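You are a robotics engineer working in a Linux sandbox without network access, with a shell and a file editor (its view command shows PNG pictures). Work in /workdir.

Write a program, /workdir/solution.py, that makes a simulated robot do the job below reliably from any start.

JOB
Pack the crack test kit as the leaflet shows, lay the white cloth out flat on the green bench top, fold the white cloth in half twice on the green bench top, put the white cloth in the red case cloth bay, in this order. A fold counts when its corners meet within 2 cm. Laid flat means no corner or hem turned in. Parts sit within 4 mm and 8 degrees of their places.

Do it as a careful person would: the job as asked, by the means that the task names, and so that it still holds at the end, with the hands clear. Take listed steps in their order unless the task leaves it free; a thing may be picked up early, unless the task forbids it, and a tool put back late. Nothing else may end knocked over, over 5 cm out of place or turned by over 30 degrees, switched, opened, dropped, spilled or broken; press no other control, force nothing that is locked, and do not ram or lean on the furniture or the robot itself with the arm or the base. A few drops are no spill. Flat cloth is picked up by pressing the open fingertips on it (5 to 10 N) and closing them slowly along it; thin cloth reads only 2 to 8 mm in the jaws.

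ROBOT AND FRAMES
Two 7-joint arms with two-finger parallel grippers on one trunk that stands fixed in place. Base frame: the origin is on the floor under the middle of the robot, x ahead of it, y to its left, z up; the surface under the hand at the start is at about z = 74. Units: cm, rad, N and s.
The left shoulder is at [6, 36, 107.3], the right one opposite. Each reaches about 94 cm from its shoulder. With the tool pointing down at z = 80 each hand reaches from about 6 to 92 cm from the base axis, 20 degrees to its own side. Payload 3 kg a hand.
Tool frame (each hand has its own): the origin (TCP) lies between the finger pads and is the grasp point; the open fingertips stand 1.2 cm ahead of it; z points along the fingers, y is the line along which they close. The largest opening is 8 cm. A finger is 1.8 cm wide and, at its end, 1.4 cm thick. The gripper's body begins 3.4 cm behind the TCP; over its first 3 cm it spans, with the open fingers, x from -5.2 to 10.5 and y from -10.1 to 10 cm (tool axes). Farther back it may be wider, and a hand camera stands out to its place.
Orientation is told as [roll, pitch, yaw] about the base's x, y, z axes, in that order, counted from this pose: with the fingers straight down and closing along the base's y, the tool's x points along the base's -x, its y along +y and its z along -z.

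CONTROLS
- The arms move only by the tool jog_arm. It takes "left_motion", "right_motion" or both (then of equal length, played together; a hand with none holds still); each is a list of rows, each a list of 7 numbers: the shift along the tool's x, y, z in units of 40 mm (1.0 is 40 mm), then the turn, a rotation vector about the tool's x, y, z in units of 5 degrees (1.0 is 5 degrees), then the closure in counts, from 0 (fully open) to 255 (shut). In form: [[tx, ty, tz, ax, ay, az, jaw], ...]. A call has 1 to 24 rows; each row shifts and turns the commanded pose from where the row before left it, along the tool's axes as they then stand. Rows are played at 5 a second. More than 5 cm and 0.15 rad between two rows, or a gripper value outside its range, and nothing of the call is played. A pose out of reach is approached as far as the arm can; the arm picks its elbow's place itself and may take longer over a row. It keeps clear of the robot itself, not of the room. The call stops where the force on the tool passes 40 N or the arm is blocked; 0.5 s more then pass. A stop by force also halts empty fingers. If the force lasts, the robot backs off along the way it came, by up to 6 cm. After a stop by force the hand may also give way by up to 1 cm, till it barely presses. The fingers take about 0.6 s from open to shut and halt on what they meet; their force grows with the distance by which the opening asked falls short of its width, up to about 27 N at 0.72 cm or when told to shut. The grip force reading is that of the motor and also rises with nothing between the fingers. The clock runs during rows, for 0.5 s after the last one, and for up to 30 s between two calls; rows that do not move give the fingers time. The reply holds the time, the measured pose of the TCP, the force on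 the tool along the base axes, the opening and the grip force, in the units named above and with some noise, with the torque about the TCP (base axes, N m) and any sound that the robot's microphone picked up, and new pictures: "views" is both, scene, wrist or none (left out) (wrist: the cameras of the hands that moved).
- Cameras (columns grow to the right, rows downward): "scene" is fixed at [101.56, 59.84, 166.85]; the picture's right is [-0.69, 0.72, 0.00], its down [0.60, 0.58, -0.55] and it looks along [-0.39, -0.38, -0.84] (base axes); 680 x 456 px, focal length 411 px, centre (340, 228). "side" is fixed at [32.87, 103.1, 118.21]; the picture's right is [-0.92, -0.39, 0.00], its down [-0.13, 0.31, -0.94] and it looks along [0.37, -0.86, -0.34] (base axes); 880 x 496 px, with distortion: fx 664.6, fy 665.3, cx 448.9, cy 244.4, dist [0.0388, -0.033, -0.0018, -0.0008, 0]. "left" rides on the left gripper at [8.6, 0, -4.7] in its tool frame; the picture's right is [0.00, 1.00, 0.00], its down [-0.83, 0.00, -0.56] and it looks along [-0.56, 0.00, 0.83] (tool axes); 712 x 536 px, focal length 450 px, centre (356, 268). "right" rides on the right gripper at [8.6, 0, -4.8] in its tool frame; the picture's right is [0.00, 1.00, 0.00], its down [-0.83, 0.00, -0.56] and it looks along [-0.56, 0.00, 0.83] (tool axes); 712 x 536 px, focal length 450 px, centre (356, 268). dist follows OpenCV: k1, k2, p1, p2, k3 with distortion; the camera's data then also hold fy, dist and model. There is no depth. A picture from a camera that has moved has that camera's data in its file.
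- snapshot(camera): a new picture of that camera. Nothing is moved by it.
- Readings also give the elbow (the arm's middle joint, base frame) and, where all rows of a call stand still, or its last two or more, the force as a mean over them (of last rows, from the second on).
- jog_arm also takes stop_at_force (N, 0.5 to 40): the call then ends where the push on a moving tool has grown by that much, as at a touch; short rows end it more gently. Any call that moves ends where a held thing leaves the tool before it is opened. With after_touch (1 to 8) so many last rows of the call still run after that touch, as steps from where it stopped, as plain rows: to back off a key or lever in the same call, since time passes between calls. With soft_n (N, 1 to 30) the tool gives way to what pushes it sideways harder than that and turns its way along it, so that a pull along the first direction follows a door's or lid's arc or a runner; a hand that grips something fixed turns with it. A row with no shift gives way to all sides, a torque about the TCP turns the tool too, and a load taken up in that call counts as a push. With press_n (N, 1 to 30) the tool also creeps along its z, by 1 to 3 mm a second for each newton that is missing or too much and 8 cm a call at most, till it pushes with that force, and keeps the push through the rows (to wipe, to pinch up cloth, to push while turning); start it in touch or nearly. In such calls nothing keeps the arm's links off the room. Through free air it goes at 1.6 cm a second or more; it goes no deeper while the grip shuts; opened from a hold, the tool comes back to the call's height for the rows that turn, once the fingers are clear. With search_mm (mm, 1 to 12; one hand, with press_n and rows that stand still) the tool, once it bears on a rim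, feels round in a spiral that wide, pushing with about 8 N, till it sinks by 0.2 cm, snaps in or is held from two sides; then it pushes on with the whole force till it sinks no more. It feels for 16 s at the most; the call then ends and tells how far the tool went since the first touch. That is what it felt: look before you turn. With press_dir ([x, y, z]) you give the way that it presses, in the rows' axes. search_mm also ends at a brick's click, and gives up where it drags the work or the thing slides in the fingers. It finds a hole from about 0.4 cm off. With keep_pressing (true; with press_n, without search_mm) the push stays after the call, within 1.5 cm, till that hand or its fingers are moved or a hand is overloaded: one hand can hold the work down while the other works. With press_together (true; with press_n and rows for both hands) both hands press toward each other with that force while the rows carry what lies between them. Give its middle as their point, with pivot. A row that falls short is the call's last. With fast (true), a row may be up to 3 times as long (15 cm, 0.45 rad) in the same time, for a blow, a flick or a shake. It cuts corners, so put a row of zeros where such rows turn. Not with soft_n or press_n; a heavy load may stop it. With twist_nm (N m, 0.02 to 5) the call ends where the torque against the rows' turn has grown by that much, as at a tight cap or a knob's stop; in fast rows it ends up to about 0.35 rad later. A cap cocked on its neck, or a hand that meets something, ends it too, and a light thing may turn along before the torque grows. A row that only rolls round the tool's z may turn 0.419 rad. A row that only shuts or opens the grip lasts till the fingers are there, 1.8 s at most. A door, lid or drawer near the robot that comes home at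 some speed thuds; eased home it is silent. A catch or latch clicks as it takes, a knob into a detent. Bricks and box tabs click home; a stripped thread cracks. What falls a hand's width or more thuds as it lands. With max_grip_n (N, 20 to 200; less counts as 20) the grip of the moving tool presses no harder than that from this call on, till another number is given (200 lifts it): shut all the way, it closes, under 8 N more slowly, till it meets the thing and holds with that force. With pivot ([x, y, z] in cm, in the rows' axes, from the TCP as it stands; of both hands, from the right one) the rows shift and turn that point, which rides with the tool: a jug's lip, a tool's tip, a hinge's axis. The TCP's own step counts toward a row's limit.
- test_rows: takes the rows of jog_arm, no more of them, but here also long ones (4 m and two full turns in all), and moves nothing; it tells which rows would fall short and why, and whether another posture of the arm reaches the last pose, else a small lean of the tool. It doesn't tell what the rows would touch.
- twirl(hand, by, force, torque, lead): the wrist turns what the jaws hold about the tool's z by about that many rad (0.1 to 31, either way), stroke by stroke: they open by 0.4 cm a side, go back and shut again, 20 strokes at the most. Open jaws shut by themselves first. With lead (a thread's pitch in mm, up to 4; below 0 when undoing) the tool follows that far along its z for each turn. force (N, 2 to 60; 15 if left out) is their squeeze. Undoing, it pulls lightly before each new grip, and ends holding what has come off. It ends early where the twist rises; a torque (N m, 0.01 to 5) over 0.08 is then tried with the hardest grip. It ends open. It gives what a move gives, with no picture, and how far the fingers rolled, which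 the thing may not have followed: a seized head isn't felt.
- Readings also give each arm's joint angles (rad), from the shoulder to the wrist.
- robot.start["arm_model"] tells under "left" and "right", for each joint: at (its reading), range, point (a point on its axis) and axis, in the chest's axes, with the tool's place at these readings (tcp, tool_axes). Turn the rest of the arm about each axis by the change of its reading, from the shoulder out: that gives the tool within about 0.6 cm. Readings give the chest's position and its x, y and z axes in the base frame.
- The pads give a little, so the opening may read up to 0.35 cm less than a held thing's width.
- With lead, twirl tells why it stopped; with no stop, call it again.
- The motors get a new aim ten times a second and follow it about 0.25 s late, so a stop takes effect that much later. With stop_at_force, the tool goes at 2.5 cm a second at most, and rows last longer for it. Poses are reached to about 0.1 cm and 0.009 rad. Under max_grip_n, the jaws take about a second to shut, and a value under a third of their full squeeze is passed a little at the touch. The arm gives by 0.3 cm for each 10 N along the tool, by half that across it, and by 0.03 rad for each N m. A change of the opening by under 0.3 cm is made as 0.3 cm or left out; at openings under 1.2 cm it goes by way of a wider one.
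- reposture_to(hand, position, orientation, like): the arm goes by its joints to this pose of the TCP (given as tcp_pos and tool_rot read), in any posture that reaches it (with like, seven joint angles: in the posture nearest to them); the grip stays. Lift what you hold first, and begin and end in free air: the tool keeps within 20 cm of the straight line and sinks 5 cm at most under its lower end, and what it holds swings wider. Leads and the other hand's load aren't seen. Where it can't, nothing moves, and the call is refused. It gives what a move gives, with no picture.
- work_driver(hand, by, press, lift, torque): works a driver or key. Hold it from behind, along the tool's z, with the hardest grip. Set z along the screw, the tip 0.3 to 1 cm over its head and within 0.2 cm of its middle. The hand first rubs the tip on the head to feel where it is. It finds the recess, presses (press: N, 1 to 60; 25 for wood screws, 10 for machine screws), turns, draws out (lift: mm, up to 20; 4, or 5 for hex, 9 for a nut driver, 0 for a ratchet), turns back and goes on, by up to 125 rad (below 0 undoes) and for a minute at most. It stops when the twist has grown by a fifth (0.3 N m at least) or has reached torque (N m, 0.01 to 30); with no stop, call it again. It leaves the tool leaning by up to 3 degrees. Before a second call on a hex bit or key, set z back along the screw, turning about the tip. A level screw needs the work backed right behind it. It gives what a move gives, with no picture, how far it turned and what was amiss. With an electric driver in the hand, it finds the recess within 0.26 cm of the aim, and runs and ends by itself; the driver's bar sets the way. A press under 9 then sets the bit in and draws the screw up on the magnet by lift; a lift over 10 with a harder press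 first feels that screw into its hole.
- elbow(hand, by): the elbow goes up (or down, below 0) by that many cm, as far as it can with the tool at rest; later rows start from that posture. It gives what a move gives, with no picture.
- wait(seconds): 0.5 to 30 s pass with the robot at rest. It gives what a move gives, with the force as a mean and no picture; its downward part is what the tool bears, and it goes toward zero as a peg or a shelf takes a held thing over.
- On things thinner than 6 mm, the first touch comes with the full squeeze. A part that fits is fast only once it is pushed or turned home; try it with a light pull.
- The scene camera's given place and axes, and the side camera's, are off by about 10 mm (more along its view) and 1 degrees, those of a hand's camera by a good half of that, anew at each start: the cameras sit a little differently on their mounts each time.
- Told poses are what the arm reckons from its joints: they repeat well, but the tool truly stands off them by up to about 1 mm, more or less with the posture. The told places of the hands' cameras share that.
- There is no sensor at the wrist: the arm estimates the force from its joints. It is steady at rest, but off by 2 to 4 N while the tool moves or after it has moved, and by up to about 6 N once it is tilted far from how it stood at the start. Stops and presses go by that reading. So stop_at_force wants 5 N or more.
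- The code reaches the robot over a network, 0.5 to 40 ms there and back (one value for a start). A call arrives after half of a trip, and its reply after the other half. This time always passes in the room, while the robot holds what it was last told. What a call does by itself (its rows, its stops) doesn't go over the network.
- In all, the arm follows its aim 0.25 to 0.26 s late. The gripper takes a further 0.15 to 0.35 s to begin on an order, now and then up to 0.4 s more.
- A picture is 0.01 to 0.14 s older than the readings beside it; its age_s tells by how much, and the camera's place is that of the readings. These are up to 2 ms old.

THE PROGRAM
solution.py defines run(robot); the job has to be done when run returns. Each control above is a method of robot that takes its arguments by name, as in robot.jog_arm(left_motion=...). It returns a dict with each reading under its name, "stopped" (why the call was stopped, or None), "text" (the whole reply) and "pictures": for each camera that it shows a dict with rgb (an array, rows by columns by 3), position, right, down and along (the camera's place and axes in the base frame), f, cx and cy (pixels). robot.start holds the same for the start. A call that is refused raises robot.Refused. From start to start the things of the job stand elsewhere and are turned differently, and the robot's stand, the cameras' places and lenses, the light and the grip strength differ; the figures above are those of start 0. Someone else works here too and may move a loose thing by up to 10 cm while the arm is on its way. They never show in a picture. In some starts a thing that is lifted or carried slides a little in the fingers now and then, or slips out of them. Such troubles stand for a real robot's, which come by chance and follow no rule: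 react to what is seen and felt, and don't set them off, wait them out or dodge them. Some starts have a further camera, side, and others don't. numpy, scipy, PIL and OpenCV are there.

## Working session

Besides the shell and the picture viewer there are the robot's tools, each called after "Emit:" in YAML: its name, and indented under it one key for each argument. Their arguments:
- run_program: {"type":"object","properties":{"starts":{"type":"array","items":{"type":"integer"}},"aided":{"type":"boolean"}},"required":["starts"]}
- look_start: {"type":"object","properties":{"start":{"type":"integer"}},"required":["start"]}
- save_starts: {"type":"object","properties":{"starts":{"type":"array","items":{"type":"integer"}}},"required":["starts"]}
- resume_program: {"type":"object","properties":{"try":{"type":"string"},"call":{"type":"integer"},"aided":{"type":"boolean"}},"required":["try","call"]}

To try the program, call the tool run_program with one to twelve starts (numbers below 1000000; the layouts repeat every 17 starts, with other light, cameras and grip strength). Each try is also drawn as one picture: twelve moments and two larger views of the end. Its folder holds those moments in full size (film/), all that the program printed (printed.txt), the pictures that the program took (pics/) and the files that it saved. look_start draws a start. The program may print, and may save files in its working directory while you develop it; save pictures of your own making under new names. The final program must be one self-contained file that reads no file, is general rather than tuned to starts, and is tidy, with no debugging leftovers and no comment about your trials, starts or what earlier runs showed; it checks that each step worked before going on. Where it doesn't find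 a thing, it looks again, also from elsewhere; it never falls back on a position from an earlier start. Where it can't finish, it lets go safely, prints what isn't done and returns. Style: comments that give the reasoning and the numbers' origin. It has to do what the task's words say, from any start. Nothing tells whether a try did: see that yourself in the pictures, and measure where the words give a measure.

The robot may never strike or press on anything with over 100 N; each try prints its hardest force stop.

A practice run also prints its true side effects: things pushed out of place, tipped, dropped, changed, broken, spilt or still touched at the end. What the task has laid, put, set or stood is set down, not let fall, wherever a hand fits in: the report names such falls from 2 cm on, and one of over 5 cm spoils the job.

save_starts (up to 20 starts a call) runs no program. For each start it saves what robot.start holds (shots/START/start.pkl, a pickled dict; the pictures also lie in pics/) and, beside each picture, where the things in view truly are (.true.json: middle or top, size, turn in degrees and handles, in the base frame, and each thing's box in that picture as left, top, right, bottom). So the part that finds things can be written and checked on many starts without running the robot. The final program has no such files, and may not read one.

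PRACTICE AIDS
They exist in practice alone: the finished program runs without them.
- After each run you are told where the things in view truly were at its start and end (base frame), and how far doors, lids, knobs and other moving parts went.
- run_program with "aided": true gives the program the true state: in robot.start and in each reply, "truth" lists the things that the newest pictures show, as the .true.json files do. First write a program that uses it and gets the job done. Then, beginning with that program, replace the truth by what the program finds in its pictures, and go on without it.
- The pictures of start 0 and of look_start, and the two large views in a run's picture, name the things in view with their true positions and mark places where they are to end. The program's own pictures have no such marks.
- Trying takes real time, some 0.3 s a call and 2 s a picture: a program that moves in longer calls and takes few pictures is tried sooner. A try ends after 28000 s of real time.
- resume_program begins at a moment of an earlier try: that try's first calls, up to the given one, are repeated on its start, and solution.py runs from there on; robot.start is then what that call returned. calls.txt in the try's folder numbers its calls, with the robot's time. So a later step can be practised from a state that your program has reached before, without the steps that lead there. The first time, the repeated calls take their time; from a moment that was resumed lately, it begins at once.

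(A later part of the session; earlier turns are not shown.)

View /workdir/view/a.png

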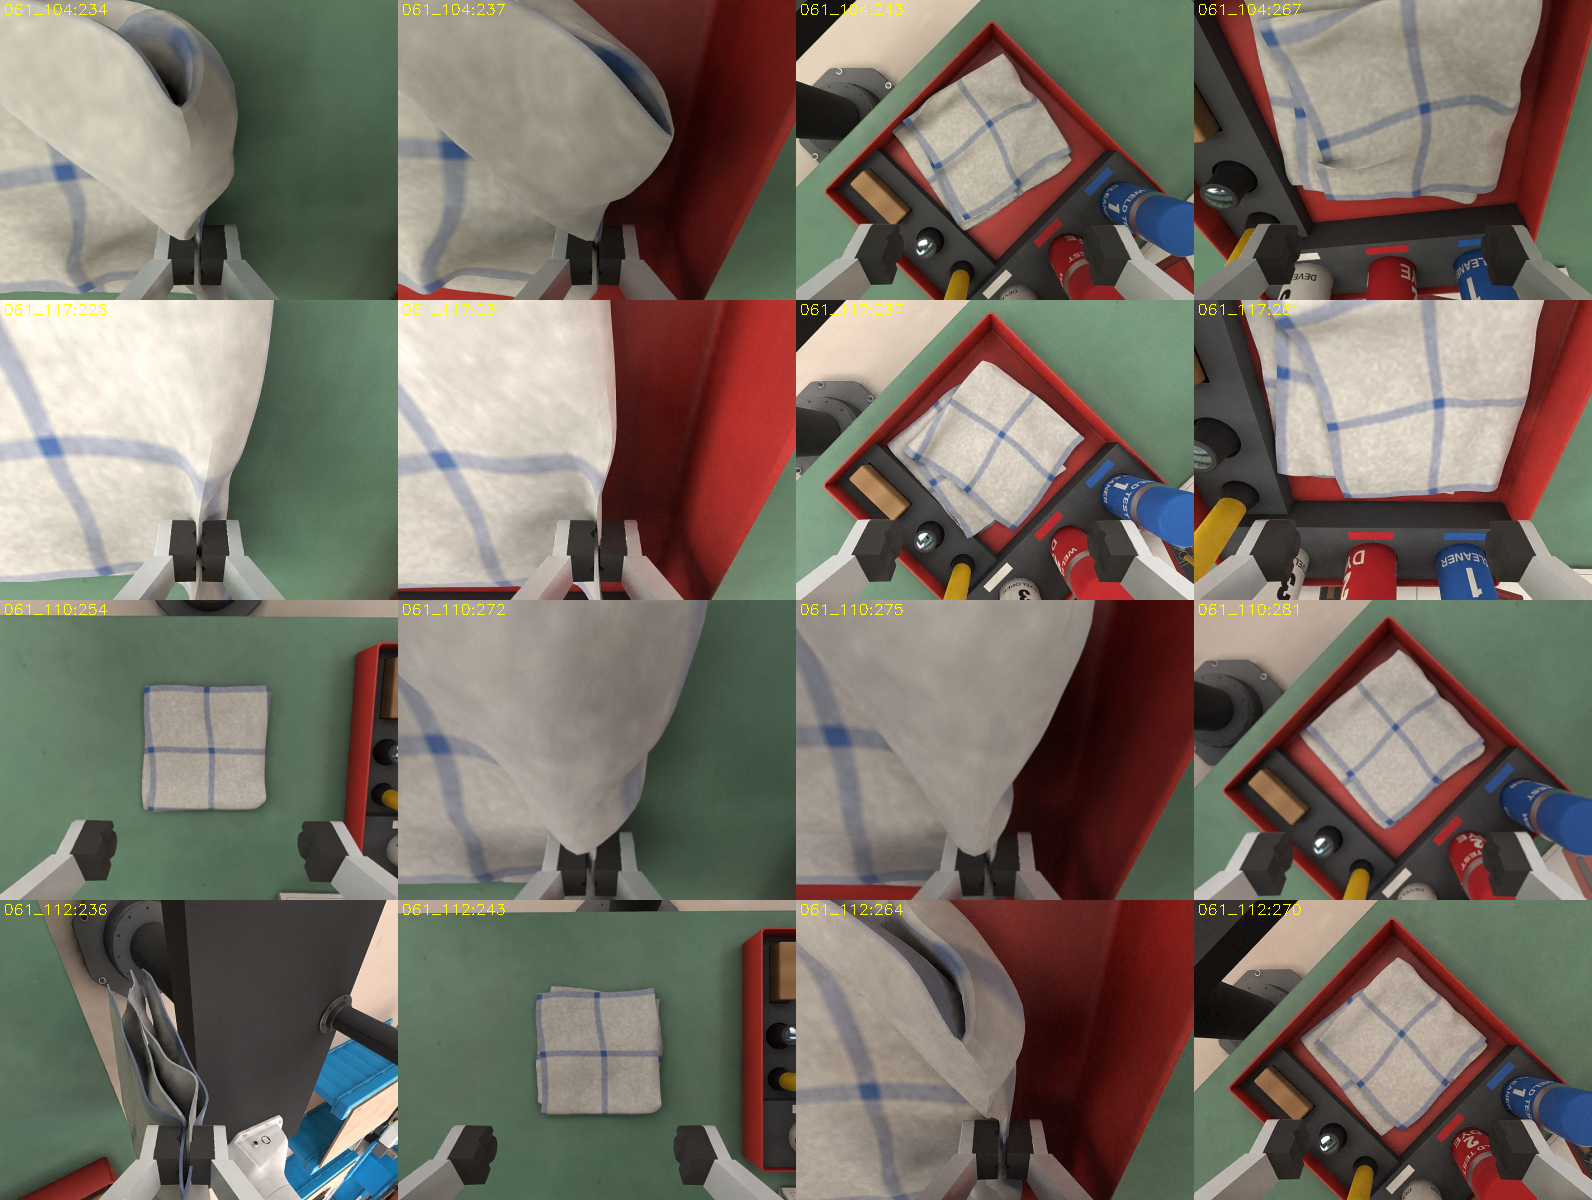

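```bash
cd /workdir && wc -l dev/m*.py && cat dev/m8_cloth.py
```

```text
   174 dev/m1_motion.py
   112 dev/m2_room.py
   169 dev/m3_vision.py
   338 dev/m4_things.py
   157 dev/m5_place.py
   323 dev/m6_pack.py
   127 dev/m7_sheet.py
   553 dev/m8_cloth.py
    34 dev/m9_main.py
  1987 total


# ---------------------------------------------------------------- handling the cloth

class Mishap(Exception):
    """The cloth has got away, or an arm was stopped while it held it."""


TOUCH_Z = BENCH_Z + FINGERTIP + 0.3
HOVER_Z = 88.0
# Hands that work less than 20 cm apart are splayed so far, for the wrists to clear each other.
SPLAY = 0.2
# Where the right hand's camera looks for the cloth, from the case's middle.
CLOTH_VIEWS = [(4, -58), (4, -80), (4, -36), (22, -58)]


def see_cloth(w, hand="right", near=None, distance=50):
    """Looks where the cloth should be, then from other headings and places till all of it is seen."""
    low, high = (w.near_edge + 0.4, w.case.middle[1] - 98.5), (w.near_edge + 60.5, w.case.middle[1] + 10)
    views, places = [], [w.case.xy(offset) for offset in CLOTH_VIEWS]
    xy = places.pop(0) if near is None else near
    for yaw in (0.0, 0.7, -0.7, 0.0, 0.7, -0.7):
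        views.append(w.look_at(hand, xy, distance, yaw))
        sheet = Sheet(views, low, high, BENCH_Z + 0.3, [w.case.footprint] + w.leaflet[:1])
        if sheet.whole:
            return sheet
        hand, distance, xy = "right", 50, sheet.middle if sheet.found or not places else places.pop(0)
    raise Unfinished("the cloth is not to be seen")


def leaned(pose, toward):
    """The pose with the fingers swung toward a level vector, by its length in rad."""
    axes = Rotation.from_rotvec(np.cross(at(toward, 0), UP)).as_matrix() @ pose.axes
    roll, pitch, yaw = Rotation.from_matrix(axes @ TOOL_DOWN).as_euler("xyz")
    return pose.but(yaw=pose.yaw + wrap(yaw - pose.yaw), tilt=-pitch, roll=roll)


def within_reach(hand, pose):
    """The pose with the fingers swung outward where the arm is too short, and inward where it is too close."""
    outward = unit(pose.p[:2] - SHOULDER[hand][:2])
    options = [leaned(pose, outward * lean) for lean in sorted(np.arange(-0.7, 0.46, 0.05), key=abs)]
    return options[np.argmax(np.minimum(Postures(hand, options).elbow_spare, 0.5))]


def level_reach(hand, pose):
    """The same by tilting as far as that will do, so that both fingertips stay equally high."""
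    options = [pose.but(tilt=pose.tilt + tilt) for tilt in np.arange(0, 0.46, 0.05)]
    return within_reach(hand, options[np.argmax(np.minimum(Postures(hand, options).elbow_spare, 0.7))])


def facing(middle, z, span, angle=0.0, lean=0.0, splay=0.0, turns=(0.0, 0.0), reach=within_reach):
    """Both hands shut, span apart and facing each other, the fingers closing along the heading angle.
    They lean toward that heading, are splayed so that the wrists stand apart, and turned each by its own."""
    poses = {}
    for hand, side, turn in zip(HANDS, (1, -1), turns):
        pose = Pose(at(middle + side * span / 2 * left_of(heading(angle)), z), angle - side * math.pi / 2 + turn, splay, gap=0.0)
        poses[hand] = reach(hand, leaned(pose, lean * heading(angle)))
    return poses


def opened(poses, gap):
    return {hand: pose.but(gap=gap) for hand, pose in poses.items()}


def shifted(poses, by):
    return {hand: pose.moved(np.array(by)) for hand, pose in poses.items()}


def paths(stations):
    return {hand: [poses[hand] for poses in stations] for hand in stations[0]}


def carry(w, stations, step, **options):
    """Takes the hands that hold the cloth through these poses."""
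    stopped = w.arms.play(paths(stations), step=step, **options)
    if (stopped and "stop_at_force" not in options) or min(map(w.arms.width, stations[0])) < 0.05:
        raise Mishap(stopped)
    return stopped


def close_up(w, view, xy, z=BENCH_Z + 0.2):
    """The cloth within 7 cm of xy."""
    return Sheet([view], np.maximum(xy - 7, (w.near_edge + 0.3, -999)), xy + 7, z)


def hover(w, sheet, poses):
    """Brings the hands over these poses. Returns what each sees of the cloth under it, or None where
    one was stopped or the cloth has been moved since it was seen."""
    for hand in HANDS:
        if hand not in poses or w.arms.twist(hand) > 1.0:
            w.park(hand)
    for hand in reversed(HANDS):
        if hand in poses and w.travel(hand, poses[hand].at_height(HOVER_Z)):
            return None
    seen, spots = {}, sheet.inner_spots(1.0)
    for hand, pose in poses.items():
        view, near = w.look(hand), spots[np.linalg.norm(spots - pose.p[:2], axis=1) < 18]
        if view.read(view.project(np.c_[near, np.full(len(near), BENCH_Z + 0.3)]), "bench").sum() > 12:
            return None
        seen[hand] = close_up(w, view, pose.p[:2])
    return seen


def press(w, poses, force):
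    """Sets the fingertips on the cloth. The push takes about 2 s to build up; before that the pads slide."""
    arms = w.arms
    if arms.play({hand: [pose.moved(UP * 2.4)] for hand, pose in poses.items()}):
        return False
    arms.play({hand: [pose.moved(UP * 0.6)] for hand, pose in poses.items()}, step=0.7)
    return not arms.play({hand: [arms.aim[hand]] * 13 for hand in poses}, press_n=force)


def withdraw(w, hands):
    w.arms.play({hand: [w.arms.aim[hand].at_height(max(w.arms.aim[hand].p[2], HOVER_Z))] for hand in hands})


def slide(w, sheet, hand, pose, shift, turn):
    """Slides the cloth under the fingertips. It grips itself better than the bench, so its layers keep together."""
    if hover(w, sheet, {hand: pose}) and press(w, {hand: pose}, 6):
        start = w.arms.aim[hand]
        w.arms.move(hand, start.but(p=start.p + at(shift, 0), yaw=start.yaw + turn), step=1.0, turn=0.1, press_n=6)
    withdraw(w, [hand])


def unpinch(w, poses, shifts=None):
    """Sets pinched cloth down and opens the fingers while they press on it, which draws the pleat flat."""
    arms, shifts = w.arms, shifts or dict.fromkeys(poses, np.zeros(3))
    arms.play({hand: [pose.moved(UP * 0.2).but(gap=0.0)] for hand, pose in poses.items()}, step=0.7)
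    rows, shares = {}, np.clip(np.arange(-7, 16) / 12, 0, 1)
    for hand, pose in poses.items():
        start, width = arms.aim[hand], arms.width(hand)
        # The fingers begin about one row after the arm, so they are told one row earlier.
        rows[hand] = [start.moved(way * shifts[hand]).but(gap=share and width + share * (pose.gap - width)) for way, share in zip(shares, shares[1:])]
    arms.play(rows, step=9.0, press_n=7)
    withdraw(w, poses)


def pinch(w, poses, force):
    """Pinches up the cloth, with one hand or both. Returns the hands that missed it; if any did, it is left lying."""
    arms = w.arms
    if not press(w, poses, force):
        withdraw(w, poses)
        return list(poses)
    for _ in range(3):
        # A pleat that buckles between the pads reads as a thing that left them, which ends the call.
        gaps = list(np.arange(max(arms.aim[hand].gap for hand in poses) - 0.5, 1.7, -1.0)) + [0.0, 0.0]
        stopped = arms.play({hand: [arms.aim[hand].but(gap=min(gap, arms.aim[hand].gap)) for gap in gaps] for hand in poses}, press_n=force)
        if not stopped or "40 N" in stopped:
            break
        for hand in poses:
            arms.aim[hand] = arms.aim[hand].but(gap=arms.width(hand))
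    arms.play({hand: [arms.aim[hand].at_height(TOUCH_Z + 2.3).but(gap=0.0)] for hand in poses}, step=1.0)
    missed = [hand for hand in poses if arms.width(hand) < 0.08]
    if missed:
        unpinch(w, poses)
    return missed


def drop_over_bench(w):
    """After a mishap: what still hangs in a hand is brought over the bench and laid down drawn out."""
    arms, middle = w.arms, np.array([w.near_edge + 12, w.case.middle[1] - 50])
    holding = [hand for hand in HANDS if arms.width(hand) > 0.05 and arms.aim[hand].gap == 0]
    for hand in HANDS:
        if hand not in holding:
            arms.set_gap(hand, 8.0)
            w.park(hand)
    if len(holding) == 2:
        span = np.linalg.norm(arms.aim["left"].p - arms.aim["right"].p)
        stations = [facing(middle, 114, span), facing(middle + [22, 0], TOUCH_Z + 2, span)]
    else:
        stations = [{hand: within_reach(hand, arms.aim[hand].but(p=at(xy, z), tilt=0.0, roll=0.0)) for hand in holding}
                    for xy, z in ((arms.aim[holding[0]].p, 114), (middle, 120), (middle + [22, 8], TOUCH_Z + 2))] if holding else []
    if holding:
        arms.play(paths(stations), step=2.0)
        arms.play({hand: [arms.aim[hand].but(gap=8.0)] for hand in holding})
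        withdraw(w, holding)


# ---------------------------------------------------------------- laying it flat

# Rumpled cloth buckles between fingers 3 cm apart, which fit on a narrow strip; flat cloth needs 5 cm.
NARROW, WIDE = 3.0, 5.0


def corner_pinch(corner, partner, diagonal, gap):
    """The pinch on a corner, facing the other corner. It closes along the diagonal or along the side hem;
    a corner that will not buckle one way does so the other. The outer pad stands on the very corner."""
    shared, side = sorted(corner.legs, key=lambda leg: -leg @ (partner.xy - corner.xy))
    inward = unit(side + shared) if diagonal else side
    across = left_of(inward) * np.sign(left_of(inward) @ shared)
    depth = (1.3 if diagonal else 0.9) + gap / 2 + 0.4 * (gap - NARROW)
    return Pose(at(corner.xy + depth * inward + (0 if diagonal else 1.1) * across, TOUCH_Z), bearing_of(across), gap=gap)


def usable(w, hand, poses, spare, room):
    postures = Postures(hand, poses)
    return (postures.spare > spare) & (postures.clearance(w.obstacles()) > room)


def slid(xy, centre, shift, turn):
    return centre + shift + (xy - centre) @ turn_z(turn)[:2, :2].T


def is_open(sheet):
    """Whether the cloth is spread out, but for pleats and turned tips."""
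    return sheet.area > 0.85 * CLOTH_SIDE ** 2


def far_corners(sheet):
    """Of an open cloth, left and right. One whose tip is turned in counts from its crease."""
    near_left, near_right, far_right, far_left = sheet.quad(0.0)[0]
    pair = []
    for xy, ends in ((far_left, (far_right, near_left)), (far_right, (far_left, near_right))):
        legs, blunt = tuple(unit(end - xy) for end in ends), np.linalg.norm(sheet.outline - xy, axis=1).min()
        pair.append(Corner(xy + max(blunt - 0.6, 0) * unit(sum(legs)), legs, 0.0))
    return pair


def plan_pinches(w, sheet, pair, styles):
    """The least slide of the cloth after which the hands can pinch this pair of corners, left and right.
    Returns (cost, shift, turn, the pinches as the cloth now lies), or None."""
    line = bearing_of(pair[0].xy - pair[1].xy) - math.pi / 2
    pinches = {hand: corner_pinch(corner, partner, *styles[hand]) for hand, corner, partner in zip(HANDS, pair, pair[::-1])}
    spots, moves = sheet.inner_spots(0.3)[::5], []
    # Rumpled cloth is stiff enough to be turned by the fingertips; open cloth would wrinkle.
    for turn in [0.0] if is_open(sheet) else np.arange(-4, 5) * 0.35:
        # Hands on a line more than 0.9 rad from the shoulders' line would cross the arms.
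        if abs(wrap(line + turn)) < 0.9:
            shifts = lattice(np.arange(-30, 31, 2.0), np.arange(-36, 45, 2.0))
            places = slid(spots, sheet.middle, shifts[:, None], turn)
            on_bench = (places[..., 0] > w.near_edge) & (places[..., 0] < w.near_edge + 61) & (places[..., 1] > w.case.middle[1] - 99)
            places = np.concatenate([places, np.full(places.shape[:2] + (1,), BENCH_Z)], -1)
            free = np.min([column.distance(places).min(1) for column in [w.case.footprint] + w.leaflet[:1]], axis=0) > 2
            moves += [(np.linalg.norm(shift) + 30 * abs(turn), shift, turn) for shift, fine in zip(shifts, free & (on_bench.mean(1) > 0.9))
                      if fine or not (turn or shift.any())]
    moves.sort(key=lambda move: move[0])
    for first in range(0, len(moves), 200):
        some = moves[first:first + 200]
        # A slide aims well inside the limits, since it is not exact.
        slack, fine = np.array([1.5 * (cost > 0) for cost, _, _ in some]), True
        for hand, side in zip(HANDS, (1, -1)):
            pose = pinches[hand]
            poses = [pose.but(p=at(slid(pose.p[:2], sheet.middle, shift, turn), TOUCH_Z), yaw=wrap(pose.yaw + turn + side * math.pi / 2) - side * math.pi / 2)
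                     for _, shift, turn in some]
            fine &= usable(w, hand, poses, 0.5 + slack, 0.5 + slack * 0.5) & (np.array([q.p[0] for q in poses]) > w.near_edge + 3 + slack)
        if fine.any():
            return (*some[fine.argmax()], pinches)
    return None


def plan_lift(w, sheet, shunned, styles):
    """Chooses two corners that seem to share a hem; those near the shunned spots have been tried in vain.
    They are to lie on the cloth's far side: taken from the near side, their tips would end turned over."""
    corners, pairs = far_corners(sheet) if is_open(sheet) else sheet.corners()[:6], []
    for a in corners:
        for b in corners:
            line = b.xy - a.xy
            astray = sum(1 - max(leg @ unit(line) * way for leg in corner.legs) for corner, way in ((a, 1), (b, -1)))
            if 14 < np.linalg.norm(line) < CLOTH_SIDE + 1.5 and (a.xy - sheet.middle) @ left_of(line) > 0:
                vain = sum(np.linalg.norm(corner.xy - xy) < 3 for corner in (a, b) for xy in shunned)
                pairs.append((a.doubt + b.doubt + 2 * astray + 0.3 * vain, (a, b)))
    best = None
    for doubt, pair in sorted(pairs, key=lambda option: option[0]):
        if best and doubt > best[0]:
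            break
        plan = plan_pinches(w, sheet, pair, styles)
        if plan and (not best or doubt + 0.02 * plan[0] < best[0]):
            best = (doubt + 0.02 * plan[0], *plan[1:])
    if not best:
        raise Unfinished("no two corners of the cloth can be got at")
    return best[1:]


def slide_whole(w, sheet, shift, turn):
    """Slides the cloth by a spot on its leading side, so that it is pulled rather than pushed."""
    spots = sheet.inner_spots(2.0)
    lead = sheet.middle + 10 * unit(shift) / (1 + 5 * abs(turn))
    spots, options = spots[np.argsort(np.linalg.norm(spots - lead, axis=1))[:60]], []
    for hand in HANDS:
        starts = [Pose(at(xy, TOUCH_Z), yaw, gap=7.0) for xy in spots for yaw in np.arange(-1.8, 1.81, 0.3)]
        ends = [q.but(p=at(slid(q.p[:2], sheet.middle, shift, turn), TOUCH_Z), yaw=q.yaw + turn) for q in starts]
        tips = np.array([[q.p[:2] + side * 4.2 * left_of(heading(q.yaw)) for side in (-1, 1)] for q in starts])
        fine = (sheet.read(sheet.depth, tips).min(1) > 1.5) & usable(w, hand, starts, 0.5, 0.5) & usable(w, hand, ends, 0.5, 0.5)
        options += [(np.linalg.norm(a.p[:2] - lead) + 2 * (hand == "left"), hand, a, b)
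                    for a, b, ok in zip(starts, ends, fine) if ok and b.p[0] > w.near_edge + 6]
    if not options:
        raise Unfinished("no hand can slide the cloth")
    _, hand, start, end = min(options, key=lambda option: option[0])
    slide(w, sheet, hand, start, (end.p - start.p)[:2], turn)


def laying_place(w, turns):
    """Where the middle of the held hem is to land. It lies as far left as case and leaflet allow, for the left
    arm's reach, and 34 cm from the bench's edge (more where that edge is close to the robot), or as near
    to that as the arms reach with fingers almost upright."""
    for x in np.arange(max(34, 64 - w.near_edge), 24, -1.5):
        options = []
        for y in w.case.middle[1] + np.arange(-43, -56, -1.0):
            stations = paths([facing(np.array([w.near_edge + ahead, y]), TOUCH_Z, span, turns=turns, reach=level_reach)
                              for ahead, span in ((22, 35), (x - 3, 35), (x + 4, 38))])
            room = min(Postures("left", stations["left"]).clearance(w.obstacles()).min(), 1.4)
            options.append((room, y, max(poses[-1].tilt for poses in stations.values())))
        _, y, tilt = max(options)
        if tilt < 0.26:
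            break
    return x, y


def spread(w, styles):
    """Hangs the cloth by the two corners in front of the bench, draws the hem taut, and wipes the cloth
    over the bench's edge. A hem that touched down on the top first would stay tucked under."""
    turns = [side * styles[hand][0] * math.pi / 4 for hand, side in zip(HANDS, (1, -1))]
    arms, edge, (end, y) = w.arms, w.near_edge, laying_place(w, turns)
    left, right = (arms.aim[hand].p[:2] for hand in HANDS)
    apart = np.linalg.norm(left - right)
    # What is left of the hem between the hands: a diagonal pinch takes up more of it than one along the side hem.
    taut = CLOTH_SIDE - sum(gap + 0.55 if diagonal else 1.1 for diagonal, gap in styles.values())
    span = np.clip(apart, taut - 3.3, taut - 0.3)

    def held(x, z, span, **options):
        return facing(np.array([edge + x, y]), z, span, turns=turns, **options)

    half_way = ((left + right) / 2 + [edge + 14, y]) / 2
    carry(w, [facing(half_way, 100, (span + apart) / 2, (bearing_of(left - right) - math.pi / 2) / 3, turns=turns),
              held(14, 114, span), held(-3.2, 114, span)], 3.0)
    for _ in range(2):
        if span < taut:
            carry(w, [held(-3.2, 114, taut + 3.2)], 0.4, stop_at_force=6)
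            span = arms.aim["left"].p[1] - arms.aim["right"].p[1]
    span -= 0.7
    note("span", span, taut, end)
    outward, down = dict(zip(HANDS, map(heading, turns))), held(end, TOUCH_Z, span, reach=lambda hand, pose: pose)

    def landing(ahead, out, height, lean):
        return {hand: level_reach(hand, leaned(pose.moved(at([ahead, 0] + out * outward[hand], height)), lean * outward[hand]))
                for hand, pose in down.items()}

    # The tips that stick out under the fingers roll under if they touch while hanging straight, so they are swung
    # outward. The way in is shallow, since slack left by a steep one would stay as a pleat along the hem.
    shorter, back = max(gap for _, gap in styles.values()) - NARROW, 1.0
    carry(w, [held(x, z - shorter, span) for x, z in ((-3.2, 114), (-3.2, 105), (11.5, 103), (0.62 * end, 75.2 + 0.44 * end))]
          + [landing(-5, 0, 2.6, 0.45)], 2.0)
    carry(w, [landing(0, 0, 1.0 + back / 2, 0.45)], 1.0)
    carry(w, [landing(0, 0.8 - back, 0.4, 0.0)], 0.8)
    unpinch(w, {hand: pose.but(gap=styles[hand][1] + 0.6) for hand, pose in landing(0, 0.8 - back, 0, 0).items()},
            {hand: at((styles[hand][1] / 2 + 1 + back) * outward[hand], 0) for hand in HANDS})
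    return np.array([edge + end - 13, y])


def smooth(w, sheet):
    """Strokes the cloth out over each far corner while the other hand holds its middle down. That draws out
    pleats, and then the finger slips on the taut cloth."""
    corners, angle = sheet.quad(0.0)
    for hand, side, corner in zip(HANDS, (1, -1), corners[[3, 2]]):
        out, other = unit(corner - corners.mean(0)), OTHER[hand]
        ends = [level_reach(hand, Pose(at(corner + 0.5 * out, TOUCH_Z), angle - side * turn, gap=0.0)) for turn in np.arange(0.8, -0.9, -0.4)]
        postures = Postures(hand, ends)
        end = ends[np.argmax(np.minimum(postures.clearance(w.obstacles()), 2.0) + np.minimum(postures.spare, 0.0))]
        poses = {hand: end.moved(at(-10 * out, 0)),
                 other: Pose(at(corners.mean(0) - 4 * out, TOUCH_Z), angle + side * math.pi / 2, gap=0.0)}
        if hover(w, sheet, poses) and press(w, poses, 5):
            w.arms.play({hand: [w.arms.aim[hand].moved(at(10 * out, 0))], other: [w.arms.aim[other]]}, step=0.7, press_n=5)
        withdraw(w, HANDS)


def is_flat(sheet):
    """The hems are a little wavy and the corners round; a tip that is turned in blunts its corner by 1.3 cm or more."""
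    short, _, blunt = sheet.misfit(0.0, CLOTH_SIDE, CLOTH_SIDE)
    return sheet.area > 0.965 * CLOTH_SIDE ** 2 and short < 1.2 and blunt < 1.05


def overhangs(w, sheet):
    return (sheet.outline[:, 0] < w.near_edge + 0.9).sum() * CELL > 4


def lay_flat(w):
    """Returns the cloth as seen lying flat."""
    near, shunned, styles, spreads, strokes = None, [], {"left": (True, NARROW), "right": (False, NARROW)}, 0, 0
    for _ in range(20):
        sheet = see_cloth(w, near=near)
        near = sheet.middle
        note_cloth("seen")
        if spreads and overhangs(w, sheet) and not shunned and sheet.outline[:, 0].max() < w.near_edge + CLOTH_SIDE + 6:
            shift, turn = np.array([max(w.near_edge + CLOTH_SIDE + 3 - sheet.outline[:, 0].max(), 3.0), 0.0]), 0.0
        elif is_flat(sheet):
            return sheet
        elif is_open(sheet) and strokes < 2 * spreads:
            smooth(w, sheet)
            strokes += 1
            continue
        else:
            shift, turn, pinches = plan_lift(w, sheet, shunned, styles)
        if turn or shift.any():
            slide_whole(w, sheet, shift, turn)
            near = near + shift
            continue
        pinches = {hand: pose.but(yaw=wrap(pose.yaw + side * math.pi / 2) - side * math.pi / 2) for (hand, pose), side in zip(pinches.items(), (1, -1))}
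        if hover(w, sheet, pinches):
            missed = pinch(w, pinches, 12 if any(gap == WIDE for _, gap in styles.values()) else 7)
            for hand in missed:
                diagonal, gap = styles[hand]
                shunned.append(pinches[hand].p[:2])
                styles[hand] = (diagonal != (gap == WIDE), WIDE)
            if not missed:
                near, shunned, styles, spreads = spread(w, styles), [], dict.fromkeys(HANDS, (True, WIDE)), spreads + 1
    raise Unfinished("the cloth does not lie flat")


# ---------------------------------------------------------------- folding

@dataclass(frozen=True)
class Fold:
    """How a middle line is pinched: how far inside its ends, the opening, the push, and the hands' splay."""
    inside: tuple
    gap: float
    force: float
    splay: float


FIRST_FOLD = Fold((1.6, 1.6), WIDE, 12, 0.0)
# The lower of two layers buckles along only in a wide pinch that is pressed hard, and the widest one nests them best.
SECOND_FOLD = Fold((1.7, 1.9), 7.85, 20, SPLAY)


def stripe_errors(flat):
    """A stripe marks a middle line better than the outline does, but it runs a little askew: it is half way along
    a blue hem, and 0.6 cm past half way along a plain one, counted from that hem's blue end.
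    Returns for either fold how far ahead of the stripe the middle line lies, on the left and on the right."""
    corners = flat.quad(0.0)[0]
    near, right, far, left = (flat.read(flat.blue, np.linspace(a, b, 40)[4:-4] + STRIPE / 2 * left_of(unit(b - a))).mean()
                              for a, b in zip(corners, np.roll(corners, -1, 0)))
    return (math.copysign(0.6, far - near) * np.array([left < right, left > right]) + (0.25, -0.15),
            math.copysign(0.6, right - left) * np.array([0.5, far > near]) + VAR["bias"])


def pinch_middle_line(w, sheet, angle, fold, errors):
    """Pinches both ends of the cloth's middle line. Returns whether both hands hold it."""
    (near_left, near_right, far_right, far_left), angle = sheet.quad(angle)
    ahead, left = heading(angle), left_of(heading(angle))
    spots = {"left": (near_left + far_left) / 2 - fold.inside[0] * left, "right": (near_right + far_right) / 2 + fold.inside[1] * left}
    poses = {hand: level_reach(hand, Pose(at(spots[hand], TOUCH_Z), angle - side * math.pi / 2, fold.splay, gap=fold.gap))
             for hand, side in zip(HANDS, (1, -1))}
    seen = hover(w, sheet, poses)
    if not seen:
        return False
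    for hand, side, error in zip(HANDS, (1, -1), errors):
        poses[hand] = poses[hand].moved(at((seen[hand].stripe(spots[hand] - 0.4 * side * left, ahead) + error) * ahead, 0))
    note_cloth("before"); note("aims", *(pose.p for pose in poses.values()))
    missed = pinch(w, poses, fold.force)
    peek(w, "pinched", HANDS); note("widths", *map(w.arms.width, HANDS))
    return not missed


def lay_doubled(w, fold, y):
    """The cloth is lifted by its middle line, so that the halves hang with their corners together, and wiped
    over the bench's edge. Returns it as seen then, with the new crease on the far side."""
    arms, edge = w.arms, w.near_edge
    left, right = (arms.aim[hand].p[:2] for hand in HANDS)
    span, end, depth = np.linalg.norm(left - right), min(28.0, 70.0 - edge), (fold.gap - WIDE) / 7
    # Fingers that point back let the cloth trail without a kink, and keep the wrists off the shoulders.
    way = [facing(np.array([edge + x, y]), z + depth, span, 0.0, -0.4, fold.splay)
           for x, z in ((-1.7, 95), (-1.7, 83), (3.8, 77.5), (18, 76.9), (end, 76.9), (end + 3, 77.2), (end + 5, 79.4))]
    carry(w, [facing((left + right) / 2, 95, span, bearing_of(left - right) - math.pi / 2, 0.0, fold.splay), way[0]], 2.0)
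    peek(w, "hanging")
    carry(w, way[1:5], 1.5)
    # The pinched ridge is let go and pushed over by the rear fingers.
    arms.play(paths([opened(poses, 2.6) for poses in (way[4], way[4], way[5], way[6])]), step=0.8)
    withdraw(w, HANDS)
    return see_cloth(w, near=np.array([edge + end - 7, y]), distance=34 + span / 4)


def fold_to_strip(w, sheet, errors):
    for _ in range(4):
        if pinch_middle_line(w, sheet, 0.0, FIRST_FOLD, errors):
            return lay_doubled(w, FIRST_FOLD, w.case.middle[1] - 45)
        sheet = see_cloth(w, near=sheet.middle)
        if not is_flat(sheet):
            raise Mishap("the cloth no longer lies flat")
    raise Mishap("the first fold was not pinched")


def folding_place(w):
    """Where the strip's middle is to lie: well out from the shoulders, as an arm cannot gauge its push
    closer in than 43 cm, and as far left as case and leaflet leave room for the left arm."""
    def room(middle):
        poses = [facing(np.array([x, middle[1]]), TOUCH_Z, CLOTH_SIDE / 2 - 3, 0.0, lean, SPLAY)["left"].but(gap=8.0)
                 for x, lean in ((middle[0], 0.0), (w.near_edge + 15, -0.4), (min(w.near_edge + 33, 75), -0.4))]
        return min(Postures("left", poses).clearance(w.obstacles()).min(), 2.5)

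    return max((np.array([max(w.near_edge + 22.5, 56.0), w.case.middle[1] - y]) for y in range(38, 50)), key=room)


def fold_to_square(w, sheet, errors):
    """The strip is turned to point away from the robot, with its crease on the left, and folded as before."""
    place, angle = folding_place(w), -math.pi / 2
    for _ in range(7):
        corners, angle = sheet.quad(angle)
        middle = corners.mean(0)
        if abs(angle) > 0.2 or np.linalg.norm(middle - place) > 3:
            slide(w, sheet, "right", Pose(at(middle, TOUCH_Z), angle + math.pi / 2), place - middle, -angle)
            middle, angle = place, 0.0
        elif pinch_middle_line(w, sheet, angle, SECOND_FOLD, errors):
            return lay_doubled(w, SECOND_FOLD, place[1])
        sheet = see_cloth(w, near=middle, distance=44)
    raise Mishap("the second fold was not pinched")


# ---------------------------------------------------------------- into the bay

def see_in_bay(w):
    views = [w.look_at("left", w.case.xy(Case.BAY), 36, yaw) for yaw in (0.0, -0.8)]
    return Sheet(views, w.case.middle - [21, 24], w.case.middle + [7.5, 21], Case.FLOOR + 0.7)


def put_in_bay(w, sheet):
    """Hanging from one point the square would fall into pleats. So it is turned with its second crease
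    toward the case, taken by that crease and drawn low over the case's right wall."""
    arms, case, off = w.arms, w.case, VAR["off"]
    slant = max(off / 9.25 * 0.8, 0.08)
    way = [(-4.3 + off + (y - 11.6) * slant - 1.8 * min(1, (11.6 - y) / 14) * (off < 1), y, z) for y, z in ((-28, 78), (-20, 85), (-9, 85), (-2, 81.5), (5, 79), (11.6, 77.3))]
    before, ahead, angle = case.xy((max(way[0][0] - off, -11.5), -38)), case.yaw + math.pi / 2, 0.0
    for gap, inside in [(4.2, 3.4)] * 4:
        corners, angle = sheet.quad(angle)
        middle = corners.mean(0)
        if np.linalg.norm(middle - before) > 3 or abs(angle - ahead) > 0.15:
            slide(w, sheet, "right", Pose(at(middle, TOUCH_Z + 0.3), angle), before - middle, ahead - angle)
            sheet, angle = see_cloth(w, "left", before, 36), ahead
            note_cloth("turned")
            corners, angle = sheet.quad(angle)
        # One finger stands on the bench as a wall; the other rolls the crease against it.
        crease = (corners[2] + corners[3]) / 2 - off * left_of(heading(angle))
        grasp = {"left": Pose(at(crease + (gap / 2 - inside) * heading(angle), TOUCH_Z + 0.3), angle - math.pi / 2, gap=gap)}
        if hover(w, sheet, grasp) and not pinch(w, grasp, 10):
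            break
        sheet = see_cloth(w, "left", before, 36)
    else:
        raise Mishap("the crease was not pinched")
    peek(w, "bay pinch", ["left"]); note("width", arms.width("left"))
    carry(w, [{"left": Pose(at(case.xy((x, y)), z), case.yaw, gap=0.0)} for x, y, z in way], 1.2)
    peek(w, "bay landed", ["left"])
    arms.set_gap("left", 2.6)
    withdraw(w, ["left"])
    bay = case.xy(Case.BAY)
    for _ in range(3):
        sheet = see_in_bay(w)
        if not sheet.found:
            break
        if (np.abs((sheet.outline - bay) @ turn_z(case.yaw)[:2, :2]) < Case.BAY_HALF).all():
            return sheet
        note_cloth("dropped")
        corners, angle = sheet.quad(ahead)
        slide(w, sheet, "left", Pose(at(corners.mean(0), TOUCH_Z + 0.6), angle - math.pi / 2), bay - corners.mean(0), ahead - angle)
    raise Unfinished("the cloth does not lie within the bay")
```

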